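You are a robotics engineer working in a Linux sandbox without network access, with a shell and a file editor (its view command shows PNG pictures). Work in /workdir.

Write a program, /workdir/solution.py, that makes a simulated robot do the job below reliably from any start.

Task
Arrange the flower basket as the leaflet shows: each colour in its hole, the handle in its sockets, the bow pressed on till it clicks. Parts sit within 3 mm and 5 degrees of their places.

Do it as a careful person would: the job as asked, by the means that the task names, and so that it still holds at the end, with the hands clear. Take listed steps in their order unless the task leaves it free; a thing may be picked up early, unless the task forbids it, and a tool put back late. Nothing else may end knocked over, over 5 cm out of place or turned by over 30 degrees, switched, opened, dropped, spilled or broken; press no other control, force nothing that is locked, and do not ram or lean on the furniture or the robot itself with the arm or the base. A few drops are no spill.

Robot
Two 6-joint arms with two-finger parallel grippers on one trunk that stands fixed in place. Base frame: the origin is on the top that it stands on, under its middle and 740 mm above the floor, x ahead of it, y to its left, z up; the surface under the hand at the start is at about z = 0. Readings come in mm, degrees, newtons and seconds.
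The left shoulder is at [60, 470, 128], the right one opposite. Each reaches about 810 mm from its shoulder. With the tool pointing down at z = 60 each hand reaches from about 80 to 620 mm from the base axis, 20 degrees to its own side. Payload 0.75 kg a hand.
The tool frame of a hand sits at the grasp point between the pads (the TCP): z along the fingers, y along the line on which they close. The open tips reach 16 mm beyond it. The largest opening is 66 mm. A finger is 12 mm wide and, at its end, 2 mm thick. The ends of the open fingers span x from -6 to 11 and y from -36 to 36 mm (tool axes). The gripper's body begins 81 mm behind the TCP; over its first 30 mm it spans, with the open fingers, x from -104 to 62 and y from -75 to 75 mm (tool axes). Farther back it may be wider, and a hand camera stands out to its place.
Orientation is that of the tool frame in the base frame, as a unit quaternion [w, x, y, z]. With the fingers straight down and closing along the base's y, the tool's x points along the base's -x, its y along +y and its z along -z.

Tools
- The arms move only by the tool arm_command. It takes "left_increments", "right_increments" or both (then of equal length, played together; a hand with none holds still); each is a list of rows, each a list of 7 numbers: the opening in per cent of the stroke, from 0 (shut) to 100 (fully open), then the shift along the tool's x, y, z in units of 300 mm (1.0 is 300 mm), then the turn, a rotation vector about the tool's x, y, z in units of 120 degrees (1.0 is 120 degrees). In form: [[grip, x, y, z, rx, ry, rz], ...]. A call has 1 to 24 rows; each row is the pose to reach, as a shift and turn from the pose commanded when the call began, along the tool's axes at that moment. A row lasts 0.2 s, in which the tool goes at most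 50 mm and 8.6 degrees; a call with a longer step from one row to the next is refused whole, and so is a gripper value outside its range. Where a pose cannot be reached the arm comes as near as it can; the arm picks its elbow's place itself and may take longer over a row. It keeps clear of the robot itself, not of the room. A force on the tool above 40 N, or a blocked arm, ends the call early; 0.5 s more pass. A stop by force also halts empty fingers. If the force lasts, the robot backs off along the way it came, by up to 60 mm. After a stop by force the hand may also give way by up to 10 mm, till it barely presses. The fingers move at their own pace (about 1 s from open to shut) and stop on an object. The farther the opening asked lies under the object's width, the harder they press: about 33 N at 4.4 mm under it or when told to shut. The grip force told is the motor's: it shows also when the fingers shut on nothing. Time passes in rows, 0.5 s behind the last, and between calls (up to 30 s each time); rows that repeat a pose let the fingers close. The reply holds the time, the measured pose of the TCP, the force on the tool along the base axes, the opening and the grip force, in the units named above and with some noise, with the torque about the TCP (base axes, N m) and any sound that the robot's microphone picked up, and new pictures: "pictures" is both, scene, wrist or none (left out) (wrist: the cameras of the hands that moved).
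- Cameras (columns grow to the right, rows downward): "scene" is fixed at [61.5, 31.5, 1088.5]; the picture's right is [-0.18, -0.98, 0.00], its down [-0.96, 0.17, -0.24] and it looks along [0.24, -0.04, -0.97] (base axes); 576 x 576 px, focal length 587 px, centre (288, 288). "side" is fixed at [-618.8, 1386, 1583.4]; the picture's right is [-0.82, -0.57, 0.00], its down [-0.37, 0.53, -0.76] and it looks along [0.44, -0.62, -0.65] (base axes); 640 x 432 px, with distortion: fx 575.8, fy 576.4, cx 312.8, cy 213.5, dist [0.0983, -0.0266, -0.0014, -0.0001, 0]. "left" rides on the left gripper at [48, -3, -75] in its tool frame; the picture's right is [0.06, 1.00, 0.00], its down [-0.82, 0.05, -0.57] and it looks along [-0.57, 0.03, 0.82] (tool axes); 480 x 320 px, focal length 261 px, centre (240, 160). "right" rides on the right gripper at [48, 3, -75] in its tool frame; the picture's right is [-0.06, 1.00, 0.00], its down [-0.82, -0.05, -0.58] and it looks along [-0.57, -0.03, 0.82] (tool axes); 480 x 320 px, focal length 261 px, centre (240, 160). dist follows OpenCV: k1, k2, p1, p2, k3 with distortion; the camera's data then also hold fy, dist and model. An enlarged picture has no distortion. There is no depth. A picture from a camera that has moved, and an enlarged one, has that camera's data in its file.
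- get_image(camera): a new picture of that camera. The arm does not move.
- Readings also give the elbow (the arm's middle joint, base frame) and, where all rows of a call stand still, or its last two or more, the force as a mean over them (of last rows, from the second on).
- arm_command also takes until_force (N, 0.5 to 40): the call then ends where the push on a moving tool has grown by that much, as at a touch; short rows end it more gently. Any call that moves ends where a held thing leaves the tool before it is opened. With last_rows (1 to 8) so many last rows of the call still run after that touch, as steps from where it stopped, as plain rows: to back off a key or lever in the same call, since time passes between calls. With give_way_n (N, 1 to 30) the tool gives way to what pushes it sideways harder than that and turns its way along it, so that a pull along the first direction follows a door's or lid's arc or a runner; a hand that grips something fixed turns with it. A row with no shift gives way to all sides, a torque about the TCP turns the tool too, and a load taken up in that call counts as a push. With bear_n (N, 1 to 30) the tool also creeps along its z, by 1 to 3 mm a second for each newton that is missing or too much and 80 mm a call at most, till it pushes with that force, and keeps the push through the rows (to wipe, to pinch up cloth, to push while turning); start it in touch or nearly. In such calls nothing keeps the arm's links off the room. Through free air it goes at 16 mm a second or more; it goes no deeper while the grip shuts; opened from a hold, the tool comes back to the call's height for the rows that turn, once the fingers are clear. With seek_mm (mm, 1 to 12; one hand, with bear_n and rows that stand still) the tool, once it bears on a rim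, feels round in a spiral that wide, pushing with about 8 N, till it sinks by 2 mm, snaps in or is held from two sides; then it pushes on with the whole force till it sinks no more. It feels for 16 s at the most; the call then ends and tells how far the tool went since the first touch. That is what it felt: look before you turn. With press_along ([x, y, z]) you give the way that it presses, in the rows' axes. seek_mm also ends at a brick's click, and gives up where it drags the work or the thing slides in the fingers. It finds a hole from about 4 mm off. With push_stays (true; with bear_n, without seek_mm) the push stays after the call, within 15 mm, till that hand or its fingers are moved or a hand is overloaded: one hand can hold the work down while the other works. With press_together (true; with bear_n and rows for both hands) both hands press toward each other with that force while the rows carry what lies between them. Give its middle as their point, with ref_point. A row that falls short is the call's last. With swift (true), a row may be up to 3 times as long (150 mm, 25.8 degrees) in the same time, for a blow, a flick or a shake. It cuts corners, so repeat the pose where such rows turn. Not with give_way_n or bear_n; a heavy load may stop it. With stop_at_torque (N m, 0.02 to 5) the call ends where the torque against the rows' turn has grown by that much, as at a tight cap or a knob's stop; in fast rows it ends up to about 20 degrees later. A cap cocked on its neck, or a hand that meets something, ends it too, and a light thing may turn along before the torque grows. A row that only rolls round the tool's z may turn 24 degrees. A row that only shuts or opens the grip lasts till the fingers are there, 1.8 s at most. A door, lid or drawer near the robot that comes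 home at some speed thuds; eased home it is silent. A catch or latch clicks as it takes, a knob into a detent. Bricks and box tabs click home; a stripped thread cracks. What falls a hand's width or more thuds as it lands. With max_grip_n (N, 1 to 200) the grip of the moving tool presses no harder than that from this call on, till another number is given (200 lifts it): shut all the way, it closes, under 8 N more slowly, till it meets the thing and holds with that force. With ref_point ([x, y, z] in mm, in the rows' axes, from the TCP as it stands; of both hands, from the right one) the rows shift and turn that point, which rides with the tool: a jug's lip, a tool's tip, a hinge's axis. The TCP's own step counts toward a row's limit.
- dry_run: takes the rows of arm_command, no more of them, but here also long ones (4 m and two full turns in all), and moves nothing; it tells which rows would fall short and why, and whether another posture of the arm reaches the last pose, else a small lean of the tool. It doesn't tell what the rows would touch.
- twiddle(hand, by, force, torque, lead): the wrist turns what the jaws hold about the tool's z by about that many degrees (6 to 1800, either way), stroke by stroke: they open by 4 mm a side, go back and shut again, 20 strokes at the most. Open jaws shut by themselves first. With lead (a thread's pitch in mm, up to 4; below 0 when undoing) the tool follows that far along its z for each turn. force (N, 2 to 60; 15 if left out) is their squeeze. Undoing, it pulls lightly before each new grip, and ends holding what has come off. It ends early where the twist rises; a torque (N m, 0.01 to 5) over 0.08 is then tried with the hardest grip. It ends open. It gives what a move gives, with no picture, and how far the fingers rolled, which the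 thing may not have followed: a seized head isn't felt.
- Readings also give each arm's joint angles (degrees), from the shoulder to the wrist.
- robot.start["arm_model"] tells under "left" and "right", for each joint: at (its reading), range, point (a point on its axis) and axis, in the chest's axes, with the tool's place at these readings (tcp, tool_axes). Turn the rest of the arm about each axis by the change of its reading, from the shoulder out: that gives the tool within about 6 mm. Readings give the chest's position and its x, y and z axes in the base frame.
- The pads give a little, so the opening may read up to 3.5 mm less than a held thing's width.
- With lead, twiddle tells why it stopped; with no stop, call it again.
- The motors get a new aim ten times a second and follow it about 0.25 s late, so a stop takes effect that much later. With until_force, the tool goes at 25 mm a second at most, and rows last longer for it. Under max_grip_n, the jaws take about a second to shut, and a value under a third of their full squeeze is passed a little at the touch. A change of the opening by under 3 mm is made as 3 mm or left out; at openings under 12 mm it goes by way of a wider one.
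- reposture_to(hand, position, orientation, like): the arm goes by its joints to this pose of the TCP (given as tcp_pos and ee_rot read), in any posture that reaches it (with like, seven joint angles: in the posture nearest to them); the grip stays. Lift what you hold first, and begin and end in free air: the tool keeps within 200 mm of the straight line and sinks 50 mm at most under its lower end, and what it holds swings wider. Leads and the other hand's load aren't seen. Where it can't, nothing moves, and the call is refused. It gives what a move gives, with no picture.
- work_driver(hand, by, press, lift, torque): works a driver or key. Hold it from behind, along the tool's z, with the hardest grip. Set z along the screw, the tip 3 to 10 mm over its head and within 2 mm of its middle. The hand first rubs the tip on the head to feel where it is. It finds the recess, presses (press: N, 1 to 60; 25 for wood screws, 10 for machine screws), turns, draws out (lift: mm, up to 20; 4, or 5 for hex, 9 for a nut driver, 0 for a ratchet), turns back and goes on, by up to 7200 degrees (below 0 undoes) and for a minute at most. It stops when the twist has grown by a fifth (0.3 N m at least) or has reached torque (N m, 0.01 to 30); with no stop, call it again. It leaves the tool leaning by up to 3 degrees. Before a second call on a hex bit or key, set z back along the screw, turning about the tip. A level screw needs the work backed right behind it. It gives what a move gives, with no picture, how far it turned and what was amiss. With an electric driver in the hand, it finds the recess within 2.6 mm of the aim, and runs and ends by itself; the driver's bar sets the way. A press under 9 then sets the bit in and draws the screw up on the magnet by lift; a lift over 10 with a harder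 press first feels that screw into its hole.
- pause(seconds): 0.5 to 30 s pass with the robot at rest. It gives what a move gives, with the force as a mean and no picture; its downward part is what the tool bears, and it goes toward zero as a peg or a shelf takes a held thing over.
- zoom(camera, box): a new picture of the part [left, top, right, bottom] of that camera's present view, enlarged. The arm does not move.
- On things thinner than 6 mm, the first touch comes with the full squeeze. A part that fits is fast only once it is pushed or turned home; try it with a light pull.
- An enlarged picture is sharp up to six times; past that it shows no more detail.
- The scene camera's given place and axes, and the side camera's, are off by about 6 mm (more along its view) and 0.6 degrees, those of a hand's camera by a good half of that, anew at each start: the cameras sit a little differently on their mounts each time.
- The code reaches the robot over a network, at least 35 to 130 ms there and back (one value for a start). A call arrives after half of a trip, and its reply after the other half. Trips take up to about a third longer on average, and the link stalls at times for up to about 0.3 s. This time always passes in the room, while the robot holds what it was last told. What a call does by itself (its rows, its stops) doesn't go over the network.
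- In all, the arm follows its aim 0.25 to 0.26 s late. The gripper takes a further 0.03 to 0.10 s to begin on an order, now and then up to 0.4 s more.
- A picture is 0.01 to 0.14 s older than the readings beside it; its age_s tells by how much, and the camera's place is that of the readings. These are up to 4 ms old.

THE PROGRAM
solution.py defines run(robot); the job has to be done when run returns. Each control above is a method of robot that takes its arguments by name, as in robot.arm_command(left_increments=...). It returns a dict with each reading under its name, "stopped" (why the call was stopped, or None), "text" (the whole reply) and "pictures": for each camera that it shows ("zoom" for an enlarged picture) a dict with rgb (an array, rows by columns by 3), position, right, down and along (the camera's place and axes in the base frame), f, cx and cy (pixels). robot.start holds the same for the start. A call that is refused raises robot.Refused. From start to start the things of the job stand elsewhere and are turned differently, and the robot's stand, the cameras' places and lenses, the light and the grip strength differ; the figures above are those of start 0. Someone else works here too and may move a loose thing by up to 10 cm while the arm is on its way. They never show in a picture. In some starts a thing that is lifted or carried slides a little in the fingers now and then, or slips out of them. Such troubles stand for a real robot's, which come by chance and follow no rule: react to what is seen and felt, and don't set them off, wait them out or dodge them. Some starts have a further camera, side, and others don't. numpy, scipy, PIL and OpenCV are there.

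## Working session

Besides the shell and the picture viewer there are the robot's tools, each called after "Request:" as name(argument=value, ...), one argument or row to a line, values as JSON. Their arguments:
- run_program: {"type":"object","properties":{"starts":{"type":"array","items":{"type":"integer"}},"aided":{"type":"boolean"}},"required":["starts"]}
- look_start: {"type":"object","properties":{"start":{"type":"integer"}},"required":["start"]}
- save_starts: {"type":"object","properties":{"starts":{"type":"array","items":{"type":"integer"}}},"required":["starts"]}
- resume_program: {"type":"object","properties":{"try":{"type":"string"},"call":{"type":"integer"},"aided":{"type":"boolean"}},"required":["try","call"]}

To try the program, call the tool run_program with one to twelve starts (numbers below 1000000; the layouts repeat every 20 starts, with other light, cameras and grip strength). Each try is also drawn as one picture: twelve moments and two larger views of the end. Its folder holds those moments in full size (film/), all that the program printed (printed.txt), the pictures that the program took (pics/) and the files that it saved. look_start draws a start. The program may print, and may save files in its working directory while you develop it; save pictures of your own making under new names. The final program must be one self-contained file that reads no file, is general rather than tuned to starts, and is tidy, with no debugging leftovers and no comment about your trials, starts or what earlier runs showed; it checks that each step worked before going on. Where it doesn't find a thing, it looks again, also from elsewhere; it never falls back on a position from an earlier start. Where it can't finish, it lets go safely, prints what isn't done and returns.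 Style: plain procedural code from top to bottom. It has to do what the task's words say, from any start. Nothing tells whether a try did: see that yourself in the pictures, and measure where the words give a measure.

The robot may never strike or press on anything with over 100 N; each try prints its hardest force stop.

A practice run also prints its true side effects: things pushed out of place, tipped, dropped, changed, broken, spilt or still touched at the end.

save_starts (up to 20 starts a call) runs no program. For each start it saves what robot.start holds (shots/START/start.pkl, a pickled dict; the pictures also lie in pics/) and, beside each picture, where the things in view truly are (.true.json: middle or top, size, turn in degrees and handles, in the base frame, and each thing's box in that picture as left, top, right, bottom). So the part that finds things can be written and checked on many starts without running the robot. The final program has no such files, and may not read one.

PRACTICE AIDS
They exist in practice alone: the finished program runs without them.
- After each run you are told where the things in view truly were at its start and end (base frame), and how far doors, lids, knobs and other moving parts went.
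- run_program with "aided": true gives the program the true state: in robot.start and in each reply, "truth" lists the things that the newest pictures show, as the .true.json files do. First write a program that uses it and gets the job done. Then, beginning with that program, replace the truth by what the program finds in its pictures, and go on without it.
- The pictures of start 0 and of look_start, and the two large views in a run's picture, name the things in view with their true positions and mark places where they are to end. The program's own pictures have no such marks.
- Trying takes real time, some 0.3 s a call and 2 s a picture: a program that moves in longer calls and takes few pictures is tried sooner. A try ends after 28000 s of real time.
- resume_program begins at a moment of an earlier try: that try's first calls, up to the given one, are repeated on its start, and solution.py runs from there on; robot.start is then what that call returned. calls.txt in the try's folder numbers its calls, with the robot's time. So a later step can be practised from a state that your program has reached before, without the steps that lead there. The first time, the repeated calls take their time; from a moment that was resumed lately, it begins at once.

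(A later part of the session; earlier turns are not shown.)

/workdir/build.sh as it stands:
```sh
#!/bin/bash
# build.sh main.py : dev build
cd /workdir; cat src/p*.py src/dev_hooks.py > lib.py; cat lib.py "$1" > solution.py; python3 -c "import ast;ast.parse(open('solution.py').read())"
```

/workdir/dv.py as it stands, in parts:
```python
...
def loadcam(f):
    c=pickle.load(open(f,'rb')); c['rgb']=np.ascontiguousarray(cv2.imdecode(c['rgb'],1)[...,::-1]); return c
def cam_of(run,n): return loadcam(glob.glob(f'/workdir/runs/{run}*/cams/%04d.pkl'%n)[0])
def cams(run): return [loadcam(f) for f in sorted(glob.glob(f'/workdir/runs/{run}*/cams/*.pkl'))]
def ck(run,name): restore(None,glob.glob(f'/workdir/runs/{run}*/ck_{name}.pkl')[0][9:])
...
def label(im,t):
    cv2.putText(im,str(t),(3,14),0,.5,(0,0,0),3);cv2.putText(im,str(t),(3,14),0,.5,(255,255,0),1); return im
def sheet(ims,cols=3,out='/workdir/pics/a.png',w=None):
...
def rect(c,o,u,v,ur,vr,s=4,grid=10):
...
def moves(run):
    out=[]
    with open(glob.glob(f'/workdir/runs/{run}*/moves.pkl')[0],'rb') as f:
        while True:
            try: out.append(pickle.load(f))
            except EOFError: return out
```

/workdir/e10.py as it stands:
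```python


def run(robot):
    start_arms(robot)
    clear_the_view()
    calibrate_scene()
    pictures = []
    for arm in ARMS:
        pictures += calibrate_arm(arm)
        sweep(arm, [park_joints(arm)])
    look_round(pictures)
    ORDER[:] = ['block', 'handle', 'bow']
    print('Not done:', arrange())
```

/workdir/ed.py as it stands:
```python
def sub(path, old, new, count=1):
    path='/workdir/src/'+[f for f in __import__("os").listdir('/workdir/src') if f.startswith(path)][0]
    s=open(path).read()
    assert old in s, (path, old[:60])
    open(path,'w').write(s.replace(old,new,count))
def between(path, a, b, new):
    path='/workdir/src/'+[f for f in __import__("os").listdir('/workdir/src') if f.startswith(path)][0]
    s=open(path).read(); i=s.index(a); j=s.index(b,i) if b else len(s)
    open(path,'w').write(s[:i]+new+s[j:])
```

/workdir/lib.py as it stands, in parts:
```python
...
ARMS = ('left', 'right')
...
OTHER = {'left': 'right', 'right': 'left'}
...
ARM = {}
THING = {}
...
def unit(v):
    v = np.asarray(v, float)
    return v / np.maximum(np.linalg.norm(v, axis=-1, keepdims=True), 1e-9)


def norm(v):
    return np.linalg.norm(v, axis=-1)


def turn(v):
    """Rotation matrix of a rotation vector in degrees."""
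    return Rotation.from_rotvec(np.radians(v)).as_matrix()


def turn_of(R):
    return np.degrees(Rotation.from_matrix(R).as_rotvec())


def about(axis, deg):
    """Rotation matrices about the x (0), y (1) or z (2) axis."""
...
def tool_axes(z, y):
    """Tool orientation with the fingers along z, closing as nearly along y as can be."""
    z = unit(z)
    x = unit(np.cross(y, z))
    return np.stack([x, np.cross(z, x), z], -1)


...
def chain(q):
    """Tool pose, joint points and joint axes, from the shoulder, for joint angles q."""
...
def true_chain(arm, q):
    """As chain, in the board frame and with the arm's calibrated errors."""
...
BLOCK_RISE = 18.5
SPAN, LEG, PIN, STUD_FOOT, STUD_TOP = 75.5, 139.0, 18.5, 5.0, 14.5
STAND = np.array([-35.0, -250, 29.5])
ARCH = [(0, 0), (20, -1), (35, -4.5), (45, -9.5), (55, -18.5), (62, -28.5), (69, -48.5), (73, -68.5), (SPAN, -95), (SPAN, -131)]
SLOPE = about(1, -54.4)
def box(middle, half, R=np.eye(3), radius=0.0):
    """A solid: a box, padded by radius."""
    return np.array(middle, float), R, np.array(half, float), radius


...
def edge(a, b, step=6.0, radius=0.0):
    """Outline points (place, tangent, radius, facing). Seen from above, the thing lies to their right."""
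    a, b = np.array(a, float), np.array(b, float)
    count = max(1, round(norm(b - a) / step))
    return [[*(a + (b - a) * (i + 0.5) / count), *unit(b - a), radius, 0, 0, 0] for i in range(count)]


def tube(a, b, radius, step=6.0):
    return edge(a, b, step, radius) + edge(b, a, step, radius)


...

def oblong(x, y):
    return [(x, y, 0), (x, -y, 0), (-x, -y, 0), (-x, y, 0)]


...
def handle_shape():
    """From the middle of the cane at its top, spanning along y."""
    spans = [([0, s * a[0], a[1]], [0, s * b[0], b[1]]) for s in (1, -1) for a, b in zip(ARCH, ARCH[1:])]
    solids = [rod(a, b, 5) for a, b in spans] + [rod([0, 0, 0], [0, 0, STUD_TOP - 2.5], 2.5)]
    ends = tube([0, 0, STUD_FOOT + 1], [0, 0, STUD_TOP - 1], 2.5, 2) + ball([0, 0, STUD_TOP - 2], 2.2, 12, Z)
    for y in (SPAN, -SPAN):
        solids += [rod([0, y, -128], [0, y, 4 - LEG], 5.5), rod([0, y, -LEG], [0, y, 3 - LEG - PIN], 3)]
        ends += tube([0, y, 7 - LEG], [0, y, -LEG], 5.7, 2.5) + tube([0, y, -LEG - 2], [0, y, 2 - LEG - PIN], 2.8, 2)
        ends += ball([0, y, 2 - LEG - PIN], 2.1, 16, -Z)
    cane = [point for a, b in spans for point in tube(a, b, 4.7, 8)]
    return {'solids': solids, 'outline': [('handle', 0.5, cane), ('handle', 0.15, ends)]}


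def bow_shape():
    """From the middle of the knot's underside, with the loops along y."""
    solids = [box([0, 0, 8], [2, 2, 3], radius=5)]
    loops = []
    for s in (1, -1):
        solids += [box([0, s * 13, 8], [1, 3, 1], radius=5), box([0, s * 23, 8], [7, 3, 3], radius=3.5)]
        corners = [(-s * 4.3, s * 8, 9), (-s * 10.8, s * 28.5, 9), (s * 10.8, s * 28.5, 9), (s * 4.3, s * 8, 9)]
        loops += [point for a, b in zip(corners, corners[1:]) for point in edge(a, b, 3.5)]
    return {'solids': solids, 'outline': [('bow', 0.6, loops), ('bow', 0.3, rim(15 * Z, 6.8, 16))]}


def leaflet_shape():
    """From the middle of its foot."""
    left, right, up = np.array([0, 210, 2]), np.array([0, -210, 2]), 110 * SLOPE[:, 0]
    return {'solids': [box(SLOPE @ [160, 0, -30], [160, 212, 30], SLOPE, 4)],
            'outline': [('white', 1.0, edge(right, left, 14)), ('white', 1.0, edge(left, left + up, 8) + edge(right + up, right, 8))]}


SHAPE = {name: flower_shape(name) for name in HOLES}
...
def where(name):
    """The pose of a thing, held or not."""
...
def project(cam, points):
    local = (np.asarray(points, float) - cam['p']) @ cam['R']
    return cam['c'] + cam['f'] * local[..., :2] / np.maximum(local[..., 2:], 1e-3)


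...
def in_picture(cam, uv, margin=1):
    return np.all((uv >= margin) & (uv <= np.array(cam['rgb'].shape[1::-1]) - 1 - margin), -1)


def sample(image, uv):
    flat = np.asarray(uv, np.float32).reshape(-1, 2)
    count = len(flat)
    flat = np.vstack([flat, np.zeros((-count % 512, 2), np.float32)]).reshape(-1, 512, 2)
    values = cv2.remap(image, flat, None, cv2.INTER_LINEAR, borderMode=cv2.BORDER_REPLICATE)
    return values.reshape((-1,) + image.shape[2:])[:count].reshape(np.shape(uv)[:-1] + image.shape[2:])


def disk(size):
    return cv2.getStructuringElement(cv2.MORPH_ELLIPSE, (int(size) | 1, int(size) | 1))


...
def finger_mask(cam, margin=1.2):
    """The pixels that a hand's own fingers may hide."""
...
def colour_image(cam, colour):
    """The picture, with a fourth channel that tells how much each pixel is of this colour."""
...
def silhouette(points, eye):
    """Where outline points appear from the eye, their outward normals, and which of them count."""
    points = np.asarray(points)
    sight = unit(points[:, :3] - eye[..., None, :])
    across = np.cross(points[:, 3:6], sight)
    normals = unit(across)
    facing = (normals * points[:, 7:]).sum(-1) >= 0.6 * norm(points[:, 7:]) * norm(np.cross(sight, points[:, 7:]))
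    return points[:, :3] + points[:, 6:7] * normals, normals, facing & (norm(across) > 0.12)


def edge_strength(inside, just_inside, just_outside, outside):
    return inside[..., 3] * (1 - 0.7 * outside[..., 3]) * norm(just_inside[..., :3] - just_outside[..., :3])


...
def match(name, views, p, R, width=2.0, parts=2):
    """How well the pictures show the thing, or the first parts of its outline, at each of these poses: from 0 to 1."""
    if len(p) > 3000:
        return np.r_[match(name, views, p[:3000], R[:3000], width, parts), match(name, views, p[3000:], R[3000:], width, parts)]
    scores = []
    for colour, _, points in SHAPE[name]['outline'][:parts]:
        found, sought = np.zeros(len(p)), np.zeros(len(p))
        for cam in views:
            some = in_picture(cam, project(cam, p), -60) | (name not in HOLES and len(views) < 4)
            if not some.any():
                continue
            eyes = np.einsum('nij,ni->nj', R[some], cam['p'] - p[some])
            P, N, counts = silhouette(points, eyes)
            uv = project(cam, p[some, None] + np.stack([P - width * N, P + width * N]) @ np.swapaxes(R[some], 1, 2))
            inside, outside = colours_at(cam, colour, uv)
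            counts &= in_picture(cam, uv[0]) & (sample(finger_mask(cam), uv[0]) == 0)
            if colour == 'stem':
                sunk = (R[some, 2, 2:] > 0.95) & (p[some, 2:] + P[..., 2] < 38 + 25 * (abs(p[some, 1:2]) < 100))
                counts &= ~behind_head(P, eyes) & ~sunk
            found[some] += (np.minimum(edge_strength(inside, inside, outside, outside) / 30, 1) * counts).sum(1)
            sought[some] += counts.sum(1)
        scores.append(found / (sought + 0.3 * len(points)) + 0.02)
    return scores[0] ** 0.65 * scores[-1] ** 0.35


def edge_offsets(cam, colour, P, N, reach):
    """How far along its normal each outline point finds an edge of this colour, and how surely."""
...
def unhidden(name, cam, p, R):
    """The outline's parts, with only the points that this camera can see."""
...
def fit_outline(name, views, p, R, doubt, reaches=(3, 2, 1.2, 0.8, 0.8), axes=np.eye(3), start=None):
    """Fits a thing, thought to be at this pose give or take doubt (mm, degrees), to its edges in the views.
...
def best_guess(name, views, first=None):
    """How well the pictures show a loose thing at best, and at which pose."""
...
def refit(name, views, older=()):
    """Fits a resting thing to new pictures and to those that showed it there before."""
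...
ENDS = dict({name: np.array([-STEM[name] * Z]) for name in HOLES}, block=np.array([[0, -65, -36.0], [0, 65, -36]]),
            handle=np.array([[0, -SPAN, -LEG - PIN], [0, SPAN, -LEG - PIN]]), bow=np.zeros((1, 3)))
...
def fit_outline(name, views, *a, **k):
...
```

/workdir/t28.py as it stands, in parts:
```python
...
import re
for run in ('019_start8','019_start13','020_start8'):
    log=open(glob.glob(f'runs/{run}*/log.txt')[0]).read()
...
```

```bash
cd /workdir && cat > t31.py <<'E'
from dv import *
for run in ('021_start2','021_start5','021_start8','021_start13'):
    log=open(glob.glob(f'runs/{run}*/log.txt')[0]).read().splitlines()
    seqs=[];cur=None
    for l in log:
        n=int(l[1:].split()[0]) if l[0]=='[' and l[1].isdigit() else 0
        if 'CHECKPOINT bow_in' in l: cur=[];seqs.append(cur)
        if 'CHECKPOINT handle_in' in l: cur=None
        if cur is not None and ('] press' in l or '] down' in l): cur.append(n)
    M={m['n']:m for m in moves(run)}
    for s in seqs[:2]:
        T=[];E=[];F=[]
        for n in s:
            m=M[n];p,R,P,A=chain(m['q'])
            T.append(np.cross(A,p+15*R[:,2]-P)@m['force']/1000);E.append(m['aims'][-1]-m['q']);F.append(m['force'])
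        T,E,F=map(np.array,(T,E,F))
        print(run,m['arm'],m['q'].round(0),'dF',F[-1]-F[0],'\n   dtau',T[-1]-T[0],'de',E[-1]-E[0],'k',np.array([-np.polyfit(E[:,j],T[:,j],1)[0] for j in range(6)]))
E
python3 t31.py
```

```text
021_start2 right [ 62.  29.  53.   6.  87. -29.] dF [-0.8 -4.6 12. ] 
   dtau [-0.69 -6.72 -3.38 -0.03  0.41 -0.  ] de [ 0.1   1.54  1.07  0.03 -0.2  -0.21] k [ 5.57  3.77  2.53  0.1  -0.25 -0.  ]
021_start2 left [-63.  23.  63.  -0.  79.  32.] dF [-2.3  2.   9.2] 
   dtau [-0.6  -5.03 -2.83 -0.27  0.04  0.  ] de [-0.19  1.94  0.33  0.47  0.31 -0.28] k [-1.08  2.84  2.2   0.3  -0.29  0.  ]
021_start5 right [ 52.  23.  66.  18.  70. 143.] dF [-2.5 -3.9  5.7] 
   dtau [ 0.06 -3.43 -1.34  0.3   0.49 -0.  ] de [ 0.18  1.32  1.04 -0.48 -0.39 -0.05] k [-1.95  2.59  0.84  0.82  0.6  -0.  ]
021_start8 right [ 58.  31.  50.   4.  83. -31.] dF [-2.6 -4.   8.9] 
   dtau [ 0.1  -5.34 -2.54  0.16  0.46  0.  ] de [-0.34  2.35 -1.   -0.16  1.11 -0.23] k [ 0.69  1.55 -0.38  0.23 -0.6   0.  ]
021_start13 right [ 55.  21.  70.  12.  65. 142.] dF [-2.3 -4.7  7.6] 
   dtau [-0.26 -4.54 -2.02  0.13  0.28  0.  ] de [-0.01  1.39  0.93 -0.05 -0.1  -0.19] k [-2.09  2.99  2.08 -0.47  0.31  0.  ]
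```

```bash
cd /workdir && cat > t32.py <<'E'
from dv import *
from scipy.optimize import least_squares
data=[]
for run in ('021_start2','021_start5','021_start8','021_start13'):
    ck(run,'bow'); n=0
    for f in sorted(glob.glob(f'runs/{run}*/fits/*.pkl')):
        fs=[x for x in pickle.load(open(f,'rb')) if x[0]=='bow']
        if not fs: continue
        c=loadcam(f.replace('/fits/','/cams/')); c['images']={}
        if c['name']=='scene' or c['width']<60 or c['f']<500: continue
        _,p,R,cp=fs[-1]
        oth=OTHER[c['name']]
        if norm(true_chain(oth,c['arms'][oth])[0]-p)<35: continue
        m=(colour_image(c,'bow')[...,3]>110).astype(np.uint8); m=cv2.morphologyEx(m,cv2.MORPH_CLOSE,disk(5))
        cs=cv2.findContours(m,cv2.RETR_EXTERNAL,cv2.CHAIN_APPROX_NONE)[0]
        if not cs: continue
        u=project(c,p+8*R[:,2]); k=min((k for k in cs if len(k)>150),key=lambda k:norm(k[:,0]-u).min(),default=None)
        if k is None: continue
        k=k[:,0].astype(float); k=k[::len(k)//70]
        k=k[in_picture(c,k,3)&(sample(finger_mask(c,3),k)==0)]
        data.append((c,p,R,k)); n+=1
        if n>=5: break
print(len(data))
def hulls(s):
    r,H,ye,zc,w0,w1=s[:6]; h=s[6:12]; 
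    ys=np.r_[6,11,16,21,25,ye-1]
    ring=np.array([[r*np.cos(a),r*np.sin(a),z] for a in np.radians(np.arange(0,360,20)) for z in (0,H)])
    pts=[[sx*(w0+(w1-w0)*(y-6)/(ye-6)),y,zc+s[12]*(y-6)/22+sz*hh] for y,hh in list(zip(ys,h))+[(ye,0)] for sx in (1,-1) for sz in (1,-1)]
    return [ring,np.array(pts),np.array(pts)*[1,-1,1]]
def res_one(s,d,x):
    c,p,R,k=d; p=p+x[:3]; R=turn(x[3:])@R
    D=[]
    for V in hulls(s):
        h=cv2.convexHull(project(c,p+V@R.T).astype(np.float32))
        D.append([-cv2.pointPolygonTest(h,(float(a),float(b)),True) for a,b in k])
    mm=norm(p-c['p'])/c['f']
    return np.r_[(np.min(D,0)+0.5)*mm/0.3,x[:3]/1.5,x[3:]/8]
s=np.array([7,16,28.5,8.5,4.3,11,1.5,4,6,7,6,3,0.]); s0=s.copy()
def full(v): return np.concatenate([res_one(v[:13],d,v[13+6*i:19+6*i]) for i,d in enumerate(data)]+[(v[:13]-s0)/3])
v=np.r_[s,np.zeros(6*len(data))]
from scipy.sparse import lil_matrix
S=lil_matrix((len(full(v)),len(v)));r=0
for i,d in enumerate(data):
    n=len(d[3])+6; S[r:r+n,:13]=1; S[r:r+n,13+6*i:19+6*i]=1; r+=n
S[r:,:13]=1
v=v+1e-9
o=least_squares(lambda u:full(u-100),v+100,jac_sparsity=S,loss='cauchy',diff_step=5e-4,max_nfev=40); v=o.x-100
print(v[:13],np.median(abs(o.fun))*0.3)
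ims=[]
for i,d in enumerate(data):
    c,p,R,k=d; x=v[13+6*i:19+6*i]; p=p+x[:3]; R=turn(x[3:])@R; print(c['id'],p,R[:,2])
    c=dict(c,rgb=c['rgb'].copy())
    for V in hulls(v[:13]):
        h=cv2.convexHull(project(c,p+V@R.T).astype(np.float32)); cv2.polylines(c['rgb'],[(h*16).astype(np.int32)],True,(0,255,255),1,cv2.LINE_AA,4)
    ims.append(c)
sheet(ims[:12],4,w=380)
E
python3 t32.py
```

```text
16
[ 7.39 13.71 28.23  8.11  4.38 11.21  1.86  5.44  7.21  7.82  4.99  3.36  0.55] 0.3209852661488541
313 [-236.27 -178.03   -0.89] [-0.05  0.02  1.  ]
373 [  1.16  -1.67 191.09] [-0.11  0.09  0.99]
386 [  0.75   0.59 191.61] [-0.13 -0.02  0.99]
452 [ -0.24   1.17 190.38] [-0.01 -0.06  1.  ]
464 [ -0.29   2.42 189.51] [ 0.02 -0.08  1.  ]
454 [-247.42 -149.98   -0.16] [-0.02 -0.01  1.  ]
517 [  0.97  -0.35 190.37] [-0.06  0.08  1.  ]
538 [-143.28 -235.14    6.2 ] [0.13 0.11 0.99]
549 [-143.35 -234.69    5.82] [0.11 0.09 0.99]
560 [-143.55 -235.08    5.85] [0.11 0.09 0.99]
590 [-116.26 -228.66    5.71] [ 0.08 -0.04  1.  ]
652 [  0.35  -0.55 190.44] [-0.02 -0.01  1.  ]
316 [-111.58 -283.73    6.09] [0.13 0.03 0.99]
327 [-111.53 -282.35    5.73] [ 0.04 -0.05  1.  ]
385 [-108.47 -193.65    6.37] [ 0.02 -0.05  1.  ]
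490 [  1.16  -0.02 189.99] [-0.07  0.05  1.  ]
```

View /workdir/pics/a.png

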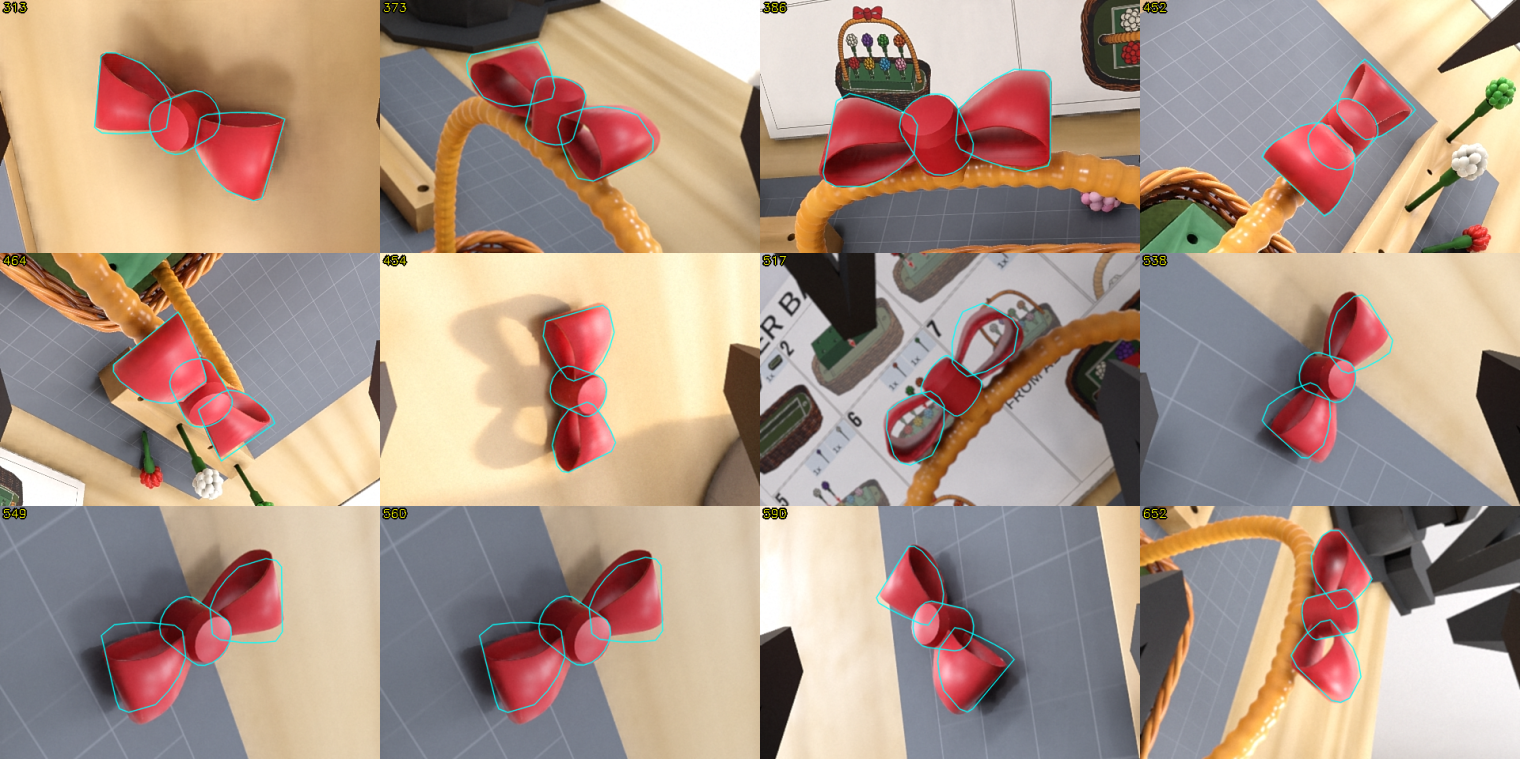

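```bash
cd /workdir && python3 - <<'E'
s=open('t32.py').read()
a=s.index('def hulls'); b=s.index('def res_one')
s=s[:a]+'''def hulls(s):
    r,H,ye,zc,w0,w1,hh,b,y0,pw=s[:10]
    ring=np.array([[r*np.cos(a),r*np.sin(a),z] for a in np.radians(np.arange(0,360,15)) for z in (0,H)])
    t=np.radians(np.arange(0,360,15.)); u=(1-np.cos(t))/2
    pts=np.array([np.column_stack([sx*(w0+(w1-w0)*u**(pw/10)),y0+(ye-y0)*u,zc+hh*np.sin(t)*u**(b/10)]) for sx in (1,-1)]).reshape(-1,3)
    return [ring,pts,pts*[1,-1,1]]
'''+s[b:]
s=s.replace("s=np.array([7,16,28.5,8.5,4.3,11,1.5,4,6,7,6,3,0.])","s=np.array([7,15.5,28.5,8.5,4,11,9,4,4,10,0,0,0.])")
s=s.replace("data.append((c,p,R,k)); n+=1","R=tool_axes(Z,R[:,1]); p=np.r_[p[:2],188.5 if p[2]>100 else 6. if p[2]>3 else 0.]; data.append((c,p,R,k)); n+=1")
s=s.replace("x[:3]/1.5,x[3:]/8]","x[:3]/[2,2,.5],x[3:]/[1,1,20]]")
s=s.replace("o=least_squares(lambda u:full(u-100),v+100,jac_sparsity=S,loss='cauchy',diff_step=5e-4,max_nfev=40); v=o.x-100","""for fs in (6,3,1.5,1):
    o=least_squares(lambda u:full(u-100),v+100,jac_sparsity=S,loss='cauchy',f_scale=fs,diff_step=5e-4,max_nfev=25,x_scale='jac',tr_options=dict(atol=1e-10,btol=1e-10,maxiter=500)); v=o.x-100""")
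open('t32.py','w').write(s)
E
python3 t32.py
```

```text
16
[ 7.4  13.87 28.91  8.61  3.9  10.84  9.2   4.01  3.96  9.79  0.    0.    0.  ] 0.14062421389601765
313 [-235.59 -177.34   -1.87] [-0.01 -0.08  1.  ]
373 [ -2.14  -2.39 188.76] [0.01 0.   1.  ]
386 [  1.01   1.35 190.3 ] [-0.   -0.01  1.  ]
452 [ -0.35   0.54 189.92] [-0.    0.01  1.  ]
464 [  0.03   2.19 188.44] [-0.01 -0.    1.  ]
454 [-250.96 -148.44   -2.42] [0.22 0.   0.97]
517 [  1.3    0.27 189.21] [ 0.02 -0.    1.  ]
538 [-142.39 -234.07    6.15] [ 0. -0.  1.]
549 [-142.35 -233.94    5.89] [-0.01 -0.01  1.  ]
560 [-142.62 -234.07    5.82] [-0.01 -0.01  1.  ]
590 [-115.55 -229.16    6.3 ] [-0.01 -0.    1.  ]
652 [ -1.6   -3.11 188.99] [-0.    0.02  1.  ]
316 [-110.04 -283.37    6.67] [-0.01  0.01  1.  ]
327 [-111.09 -284.77    7.53] [-0.01  0.01  1.  ]
385 [-108.37 -194.09    6.45] [-0. -0.  1.]
490 [  2.47  -0.56 188.85] [0.02 0.   1.  ]
```

View /workdir/pics/a.png

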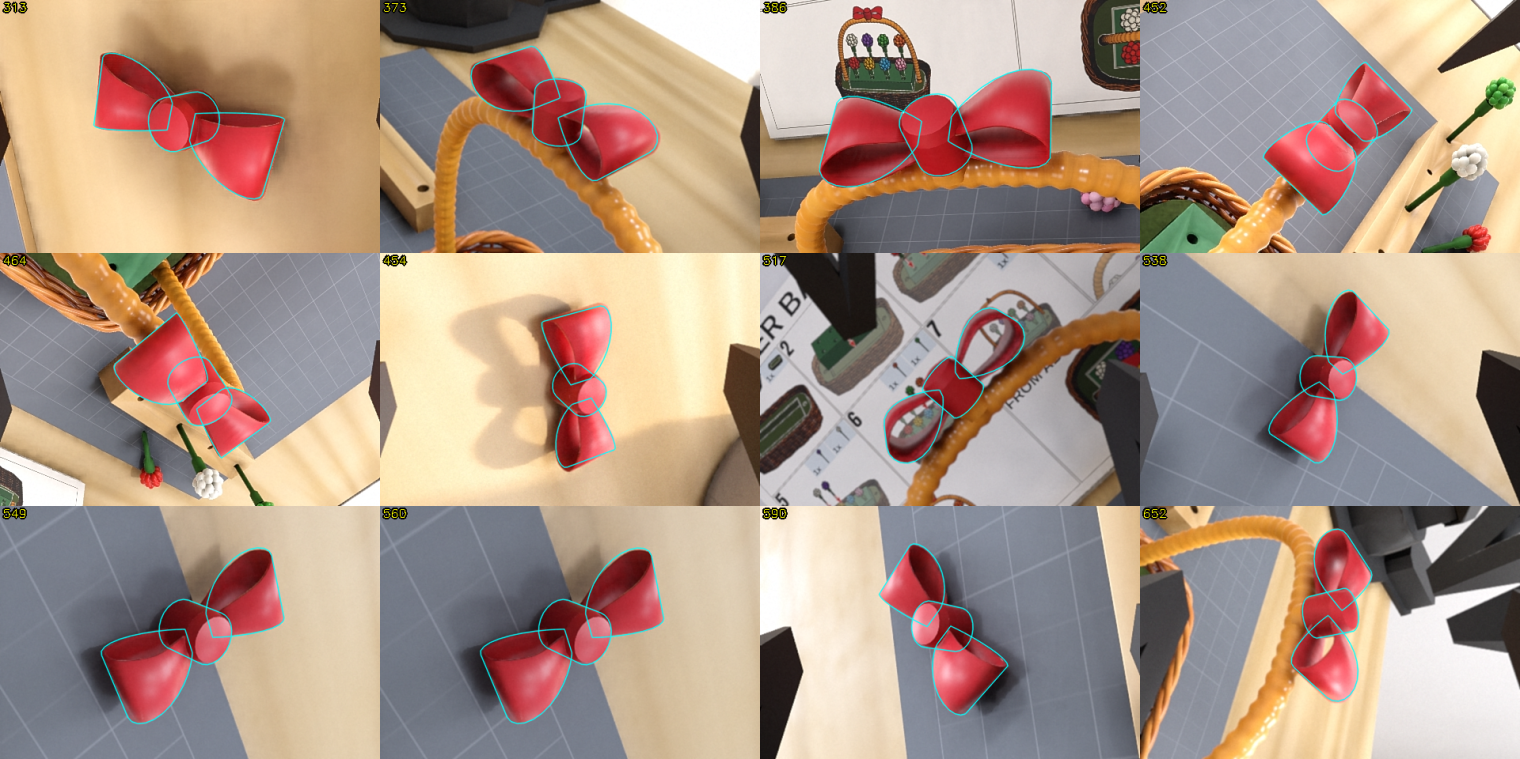

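```bash
cd /workdir && cat > t33.py <<'E'
from dv import *
data=[]
for run in ('021_start2','021_start5','021_start8','021_start13','020_start8','020_start5'):
    ck(run,'handle'); n=0
    for f in sorted(glob.glob(f'runs/{run}*/fits/*.pkl')):
        fs=[x for x in pickle.load(open(f,'rb')) if x[0]=='handle']
        if not fs: continue
        c=loadcam(f.replace('/fits/','/cams/')); c['images']={}
        _,p,R,cp=fs[-1]
        if c['name']=='scene' or c['width']<60 or c['f']>520 or abs(R[2,2])<.99 or p[2]<150: continue
        if not in_picture(c,project(c,p+ENDS['handle']@R.T+20*Z)).all(): continue
        if abs(unit(c['p']-p)@R[:,0])<0.45: continue
        data.append((run,dict(c,p=cp),p,R)); n+=1
        if n>=4: break
print([(d[0],d[1]['id']) for d in data])
ims=[]
for run,c,p,R in data[:1]+data[1::4][:5]:
    ims.append(label(rect(c,p,R[:,1],-R[:,2],(-90,90),(-20,165),s=2.8,grid=0),'%s %d'%(run,c['id'])))
    for y,z in ARCH+[(SPAN,-LEG),(SPAN,-LEG-PIN),(0,STUD_TOP),(0,STUD_FOOT)]:
        for s in (1,-1): cv2.circle(ims[-1],(int((s*y+90)*2.8),int((20-z)*2.8)),2,(0,0,255),-1)
sheet(ims,3)
pickle.dump([(r,c['id'],c['p'],p,R) for r,c,p,R in data],open('obs.pkl','wb'))
E
python3 t33.py
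```

```text
[('021_start2', 208), ('021_start2', 213), ('021_start2', 229), ('021_start2', 239), ('021_start5', 229), ('021_start5', 234), ('021_start5', 248), ('021_start5', 259), ('021_start8', 216), ('021_start8', 221), ('021_start8', 236), ('021_start8', 246), ('021_start13', 222), ('021_start13', 227), ('021_start13', 241), ('021_start13', 247)]
```

View /workdir/pics/a.png

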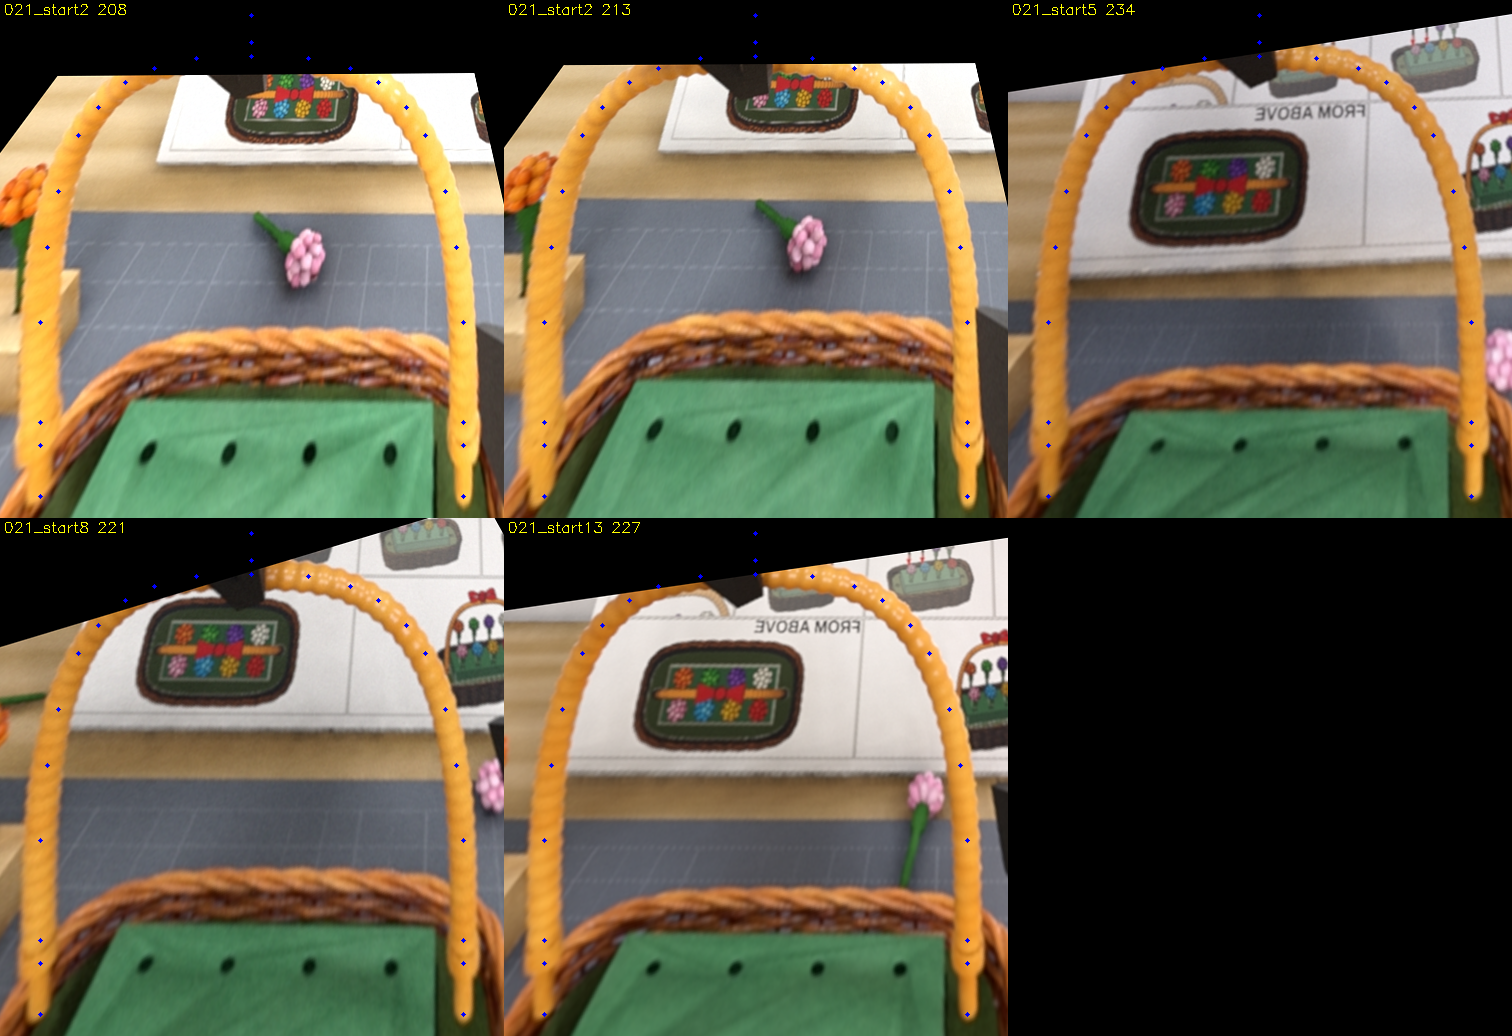

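```bash
cd /workdir && cat > t33.py <<'E'
from dv import *
import lib
from scipy.optimize import least_squares
data=[]
for run in ('021_start2','021_start5','021_start8','021_start13','020_start8','020_start5'):
    log=open(glob.glob(f'runs/{run}*/log.txt')[0]).read().splitlines()
    n=[int(l[1:].split()[0]) for l in log if 'refit handle' in l][0]
    ck(run,'block'); 
    for a in ARMS: ARM[a]['blocked']=[]
    cs=[cam_of(run,i) for i in range(n-4,n+1) if glob.glob(f'runs/{run}*/cams/%04d.pkl'%i)]
    cs=[[c for c in cs if c['name']=='scene'][-1],cs[-1]]
    for c in cs: c['images']={}
    p,R=STAND+LEG*Z,np.eye(3)
    p,R,sh,_=fit_outline('handle',cs,p,R,[3,1,1,.5,1.5,.5])
    print(run,p,turn_of(R),sh,cs[1]['p'])
    R0=about(1,turn_of(R)[1]); p0=STAND+LEG*R0[:,2]
    for c in cs:
        (_,_,pts),_=unhidden('handle',c,p0,R0)
        P,N,_=silhouette(pts,(c['p']-p0)@R0)
        off,sure,pix=edge_offsets(c,'handle',p0+P@R0.T,N@R0.T,2.5)
        data.append((len(data),pts[sure>.6],N[sure>.6],off[sure>.6]))
A=np.array(ARCH,float); sarc=np.r_[0,np.cumsum(norm(np.diff(A,axis=0)))]
dense=np.column_stack([np.interp(np.arange(0,sarc[-1],.5),sarc,A[:,k]) for k in (0,1)])
rows=[];b=[]
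nk=len(A);nv=len(data)
for i,pts,N,off in data:
    for q,n,o in zip(pts,N,off):
        s=.5*norm(dense-[abs(q[1]),q[2]]).argmin()
        w=np.array([np.interp(s,sarc,np.eye(nk)[k]) for k in range(nk)])
        out=np.cross(X,q[3:6]); out*=np.sign(out@(q[:3]-[0,0,-120]))
        r=np.zeros(nk+1+4*nv); r[:nk]=w*(n@out); r[nk]=1; r[nk+1+3*i:nk+4+3*i]=n; r[nk+1+3*nv+i//2]=n[0]*(q[2]+LEG)/57.3
        rows.append(r);b.append(o)
rows=np.array(rows);b=np.array(b);w=np.ones(len(b))
pri=np.r_[np.full(nk+1,1/3),np.full(3*nv,1/.4),np.full(nv,1/1.)]
for it in range(6):
    x=np.linalg.solve(rows.T*w@rows/.8**2+np.diag(pri**2),rows.T*w@b/.8**2); w=1/(1+((rows@x-b)/.7)**2)
print(len(b),'knots',x[:nk],'radius',4.7+x[nk],'res',np.median(abs(rows@x-b)));print(x[nk+1:nk+1+3*nv].reshape(-1,3).T)
E
python3 t33.py
```

```text
021_start2 [ -35.83 -249.74  167.01] [-0.28 -0.03  0.03] [0.96 0.91] [-206.67 -357.41  429.71]
021_start5 [ -35.88 -250.65  167.7 ] [-0.14 -0.04  0.04] [0.91 0.87] [-239.79 -332.98  402.87]
021_start8 [ -34.78 -249.72  167.62] [-0.49  0.16  0.04] [0.91 0.93] [-164.27 -382.47  421.16]
021_start13 [ -34.77 -249.92  168.29] [-0.35  0.03 -0.03] [0.94 0.92] [-164.02 -379.77  421.95]
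020_start8 [ -35.06 -250.38  167.51] [-0.29  0.22  0.04] [0.94 0.89] [-236.64 -333.46  397.29]
020_start5 [ -35.33 -250.24  166.93] [-0.14 -0.3   0.01] [0.87 0.7 ] [-239.89 -332.82  402.29]
992 knots [-0.9  -0.8  -1.59 -1.74 -1.78 -1.62 -0.37 -0.14  0.26  0.81] radius 4.9023472459995885 res 0.21484514776048708
[[ 0.21 -0.47  0.04 -0.08  0.03  0.26 -0.09  0.63 -0.09  0.25  0.04  0.58]
 [-0.07  0.17 -0.03 -0.61 -0.16 -0.13  0.06 -0.09 -0.24 -0.63 -0.   -1.47]
 [-0.02 -0.46  0.01 -0.14  0.09  0.12 -0.03  0.34  0.15 -0.09  0.   -0.09]]
```

```bash
cd /workdir && cat > /tmp/e.py <<'E'
import sys; sys.path.insert(0,'/workdir')
from ed import *
sub('p2',"SPAN, LEG, PIN, STUD_FOOT, STUD_TOP = 75.5,","SPAN, LEG, PIN, STUD_FOOT, STUD_TOP = 76.0,")
between('p2',"ARCH = [","SLOPE =","""ARCH = [(0, -0.9), (20, -1.8), (34.6, -6), (44.1, -11), (53.7, -19.7), (60.6, -29.3), (68.6, -48.6), (72.9, -68.5), (75.6, -95), (SPAN, -131)]
""")
sub('p2',"tube(a, b, 4.7, 8)","tube(a, b, 4.85, 8)")
sub('p2',"def oblong(",'''def creases(corners):
    """Outline points on the edges of a convex body. They face between the two faces that meet there."""
    hull = ConvexHull(corners)
    points = []
    for i, k in itertools.product(range(len(hull.simplices)), range(3)):
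        first, second = hull.equations[[i, hull.neighbors[i, k]], :3]
        if i < hull.neighbors[i, k] and first @ second < 0.999:
            facing = (first + second) / (1 + first @ second)
            points += [[*point[:7], *facing] for point in edge(*corners[np.delete(hull.simplices[i], k)], 5)]
    return points


def oblong(''')
between('p2',"def bow_shape","def leaflet_shape",'''def bow_shape():
    """From the middle of the knot's underside, with the loops along y."""
    t = np.radians(np.arange(0, 360, 22.5))
    out = (1 - np.cos(t)) / 2
    knot = np.vstack([np.column_stack([7.2 * np.cos(t), 7.2 * np.sin(t), z + 0 * t]) for z in (0, 14)])
    ribbon = np.vstack([np.column_stack([s * (3.9 + 6.9 * out), 4 + 24.8 * out, 8.6 + 9.2 * np.sin(t) * out ** 0.4]) for s in (1, -1)])
    solids, loops = [box([0, 0, 8], [2, 2, 3], radius=5)], []
    for s in (1, -1):
        solids += [box([0, s * 13, 8], [1, 3, 1], radius=5), box([0, s * 23, 8], [7, 3, 3], radius=3.5)]
        loops += [point for point in creases(ribbon * [1, s, 1]) if abs(point[1]) > 8]
    return {'solids': solids, 'outline': [('bow', 0.25, loops), ('bow', 0.2, creases(knot))]}


''')
between('p4',"    facing = (normals * points[:, 7:])","def edge_strength",'''    facing, crease = (normals * points[:, 7:]).sum(-1), norm(points[:, 7:]) > 1.0001
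    normals *= np.where(crease & (facing < 0), -1, 1)[..., None]
    counts = np.where(crease, abs(facing) >= 1, facing >= 0.6 * norm(np.cross(sight, points[:, 7:])))
    return points[:, :3] + points[:, 6:7] * normals, normals, counts & (norm(across) > 0.12)


''')
sub('p4',"0.3 * len(points))","0.3 * min(len(points), 50))")
E
python3 /tmp/e.py; ./build.sh e10.py; python3 t33.py; cat > t34.py <<'E'
from dv import *
import lib
lib.note=lambda *a: print(*[np.round(x, 2) if isinstance(x, (float, np.ndarray)) else x for x in a])
print([len(o[2]) for o in SHAPE['bow']['outline']])
for run in ('021_start2','021_start5','021_start8','021_start13'):
    log=open(glob.glob(f'runs/{run}*/log.txt')[0]).read().splitlines()
    l=[l for l in log if 'refit bow' in l][0]; n=int(l[1:].split()[0])
    ck(run,'handle')
    cs=[cam_of(run,i) for i in range(n-6,n+1) if glob.glob(f'runs/{run}*/cams/%04d.pkl'%i)]
    cs=[[c for c in cs if c['name']=='scene'][-1],cs[-1]]
    for c in cs: c['images']={}
    t=time.time(); sc,p,R=best_guess('bow',cs[:1]); print(run,'search',round(sc,2),p,turn_of(R),round(time.time()-t,1))
    THING['bow'].update(p=p,R=R)
    refit('bow',cs[1:],cs[:1]); print(turn_of(where('bow')[1]))
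E
python3 t34.py
```

```text
021_start2 [ -35.77 -249.72  167.89] [-0.11 -0.1   0.  ] [0.95 0.95] [-206.67 -357.41  429.71]
021_start5 [ -35.81 -250.53  168.28] [-0.12 -0.15  0.05] [0.91 0.92] [-239.79 -332.98  402.87]
021_start8 [ -34.85 -249.78  168.76] [-0.26 -0.    0.01] [0.94 0.95] [-164.27 -382.47  421.16]
021_start13 [ -34.63 -249.76  168.96] [-0.15  0.02  0.02] [0.94 0.93] [-164.02 -379.77  421.95]
020_start8 [ -35.15 -250.32  168.17] [-0.2  -0.06  0.05] [0.95 0.95] [-236.64 -333.46  397.29]
020_start5 [ -35.33 -250.86  167.3 ] [ 0.41 -0.43  0.09] [0.86 0.67] [-239.89 -332.82  402.29]
1002 knots [-0.16 -0.39 -0.25 -0.19 -0.26 -0.23 -0.03 -0.07  0.16  0.39] radius 4.762790919347323 res 0.1837130521133243
[[ 0.19 -0.39  0.06 -0.08  0.03  0.35 -0.1   0.69 -0.01  0.28  0.    0.53]
 [-0.05  0.2  -0.02 -0.6  -0.19 -0.07  0.05  0.01 -0.22 -0.64  0.   -1.77]
 [-0.02 -0.28  0.   -0.1   0.1   0.25 -0.03  0.43  0.12 -0.08  0.   -0.42]]
[120, 80]
021_start2 search 0.67 [-237.6  -179.66   -0.57] [-3.83 -1.   73.28] 0.3
refit bow score 0.77 shares [0.92 0.94] p [-237.27 -178.66    0.21] z [ 0. -0.  1.] moved [0.33 0.99 0.78] 4.04
[  -2.76   -6.22 -107.87]
021_start5 search 0.64 [-249.45 -151.34   -3.67] [  3.01   4.54 -18.54] 0.3
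refit bow score 0.75 shares [0.84 0.92] p [-248.11 -150.35   -0.01] z [ 0.05 -0.01  1.  ] moved [1.34 1.   3.66] 3.15
[  0.41   2.83 -16.23]
021_start8 search 0.66 [-141.16 -230.22   10.8 ] [11.43 -1.47 84.28] 0.4
refit bow score 0.79 shares [0.96 0.97] p [-142.54 -233.15    5.98] z [-0.01 -0.07  1.  ] moved [-1.38 -2.94 -4.82] 7.94
[ 2.84 -3.2  86.38]
021_start13 search 0.65 [-111.86 -283.7     3.41] [ 2.01  6.   17.3 ] 0.3
refit bow score 0.77 shares [0.98 0.86] p [-111.62 -282.59    5.1 ] z [ 0.05 -0.01  1.  ] moved [0.23 1.1  1.69] 3.38
[ 1.31  2.68 19.37]
```

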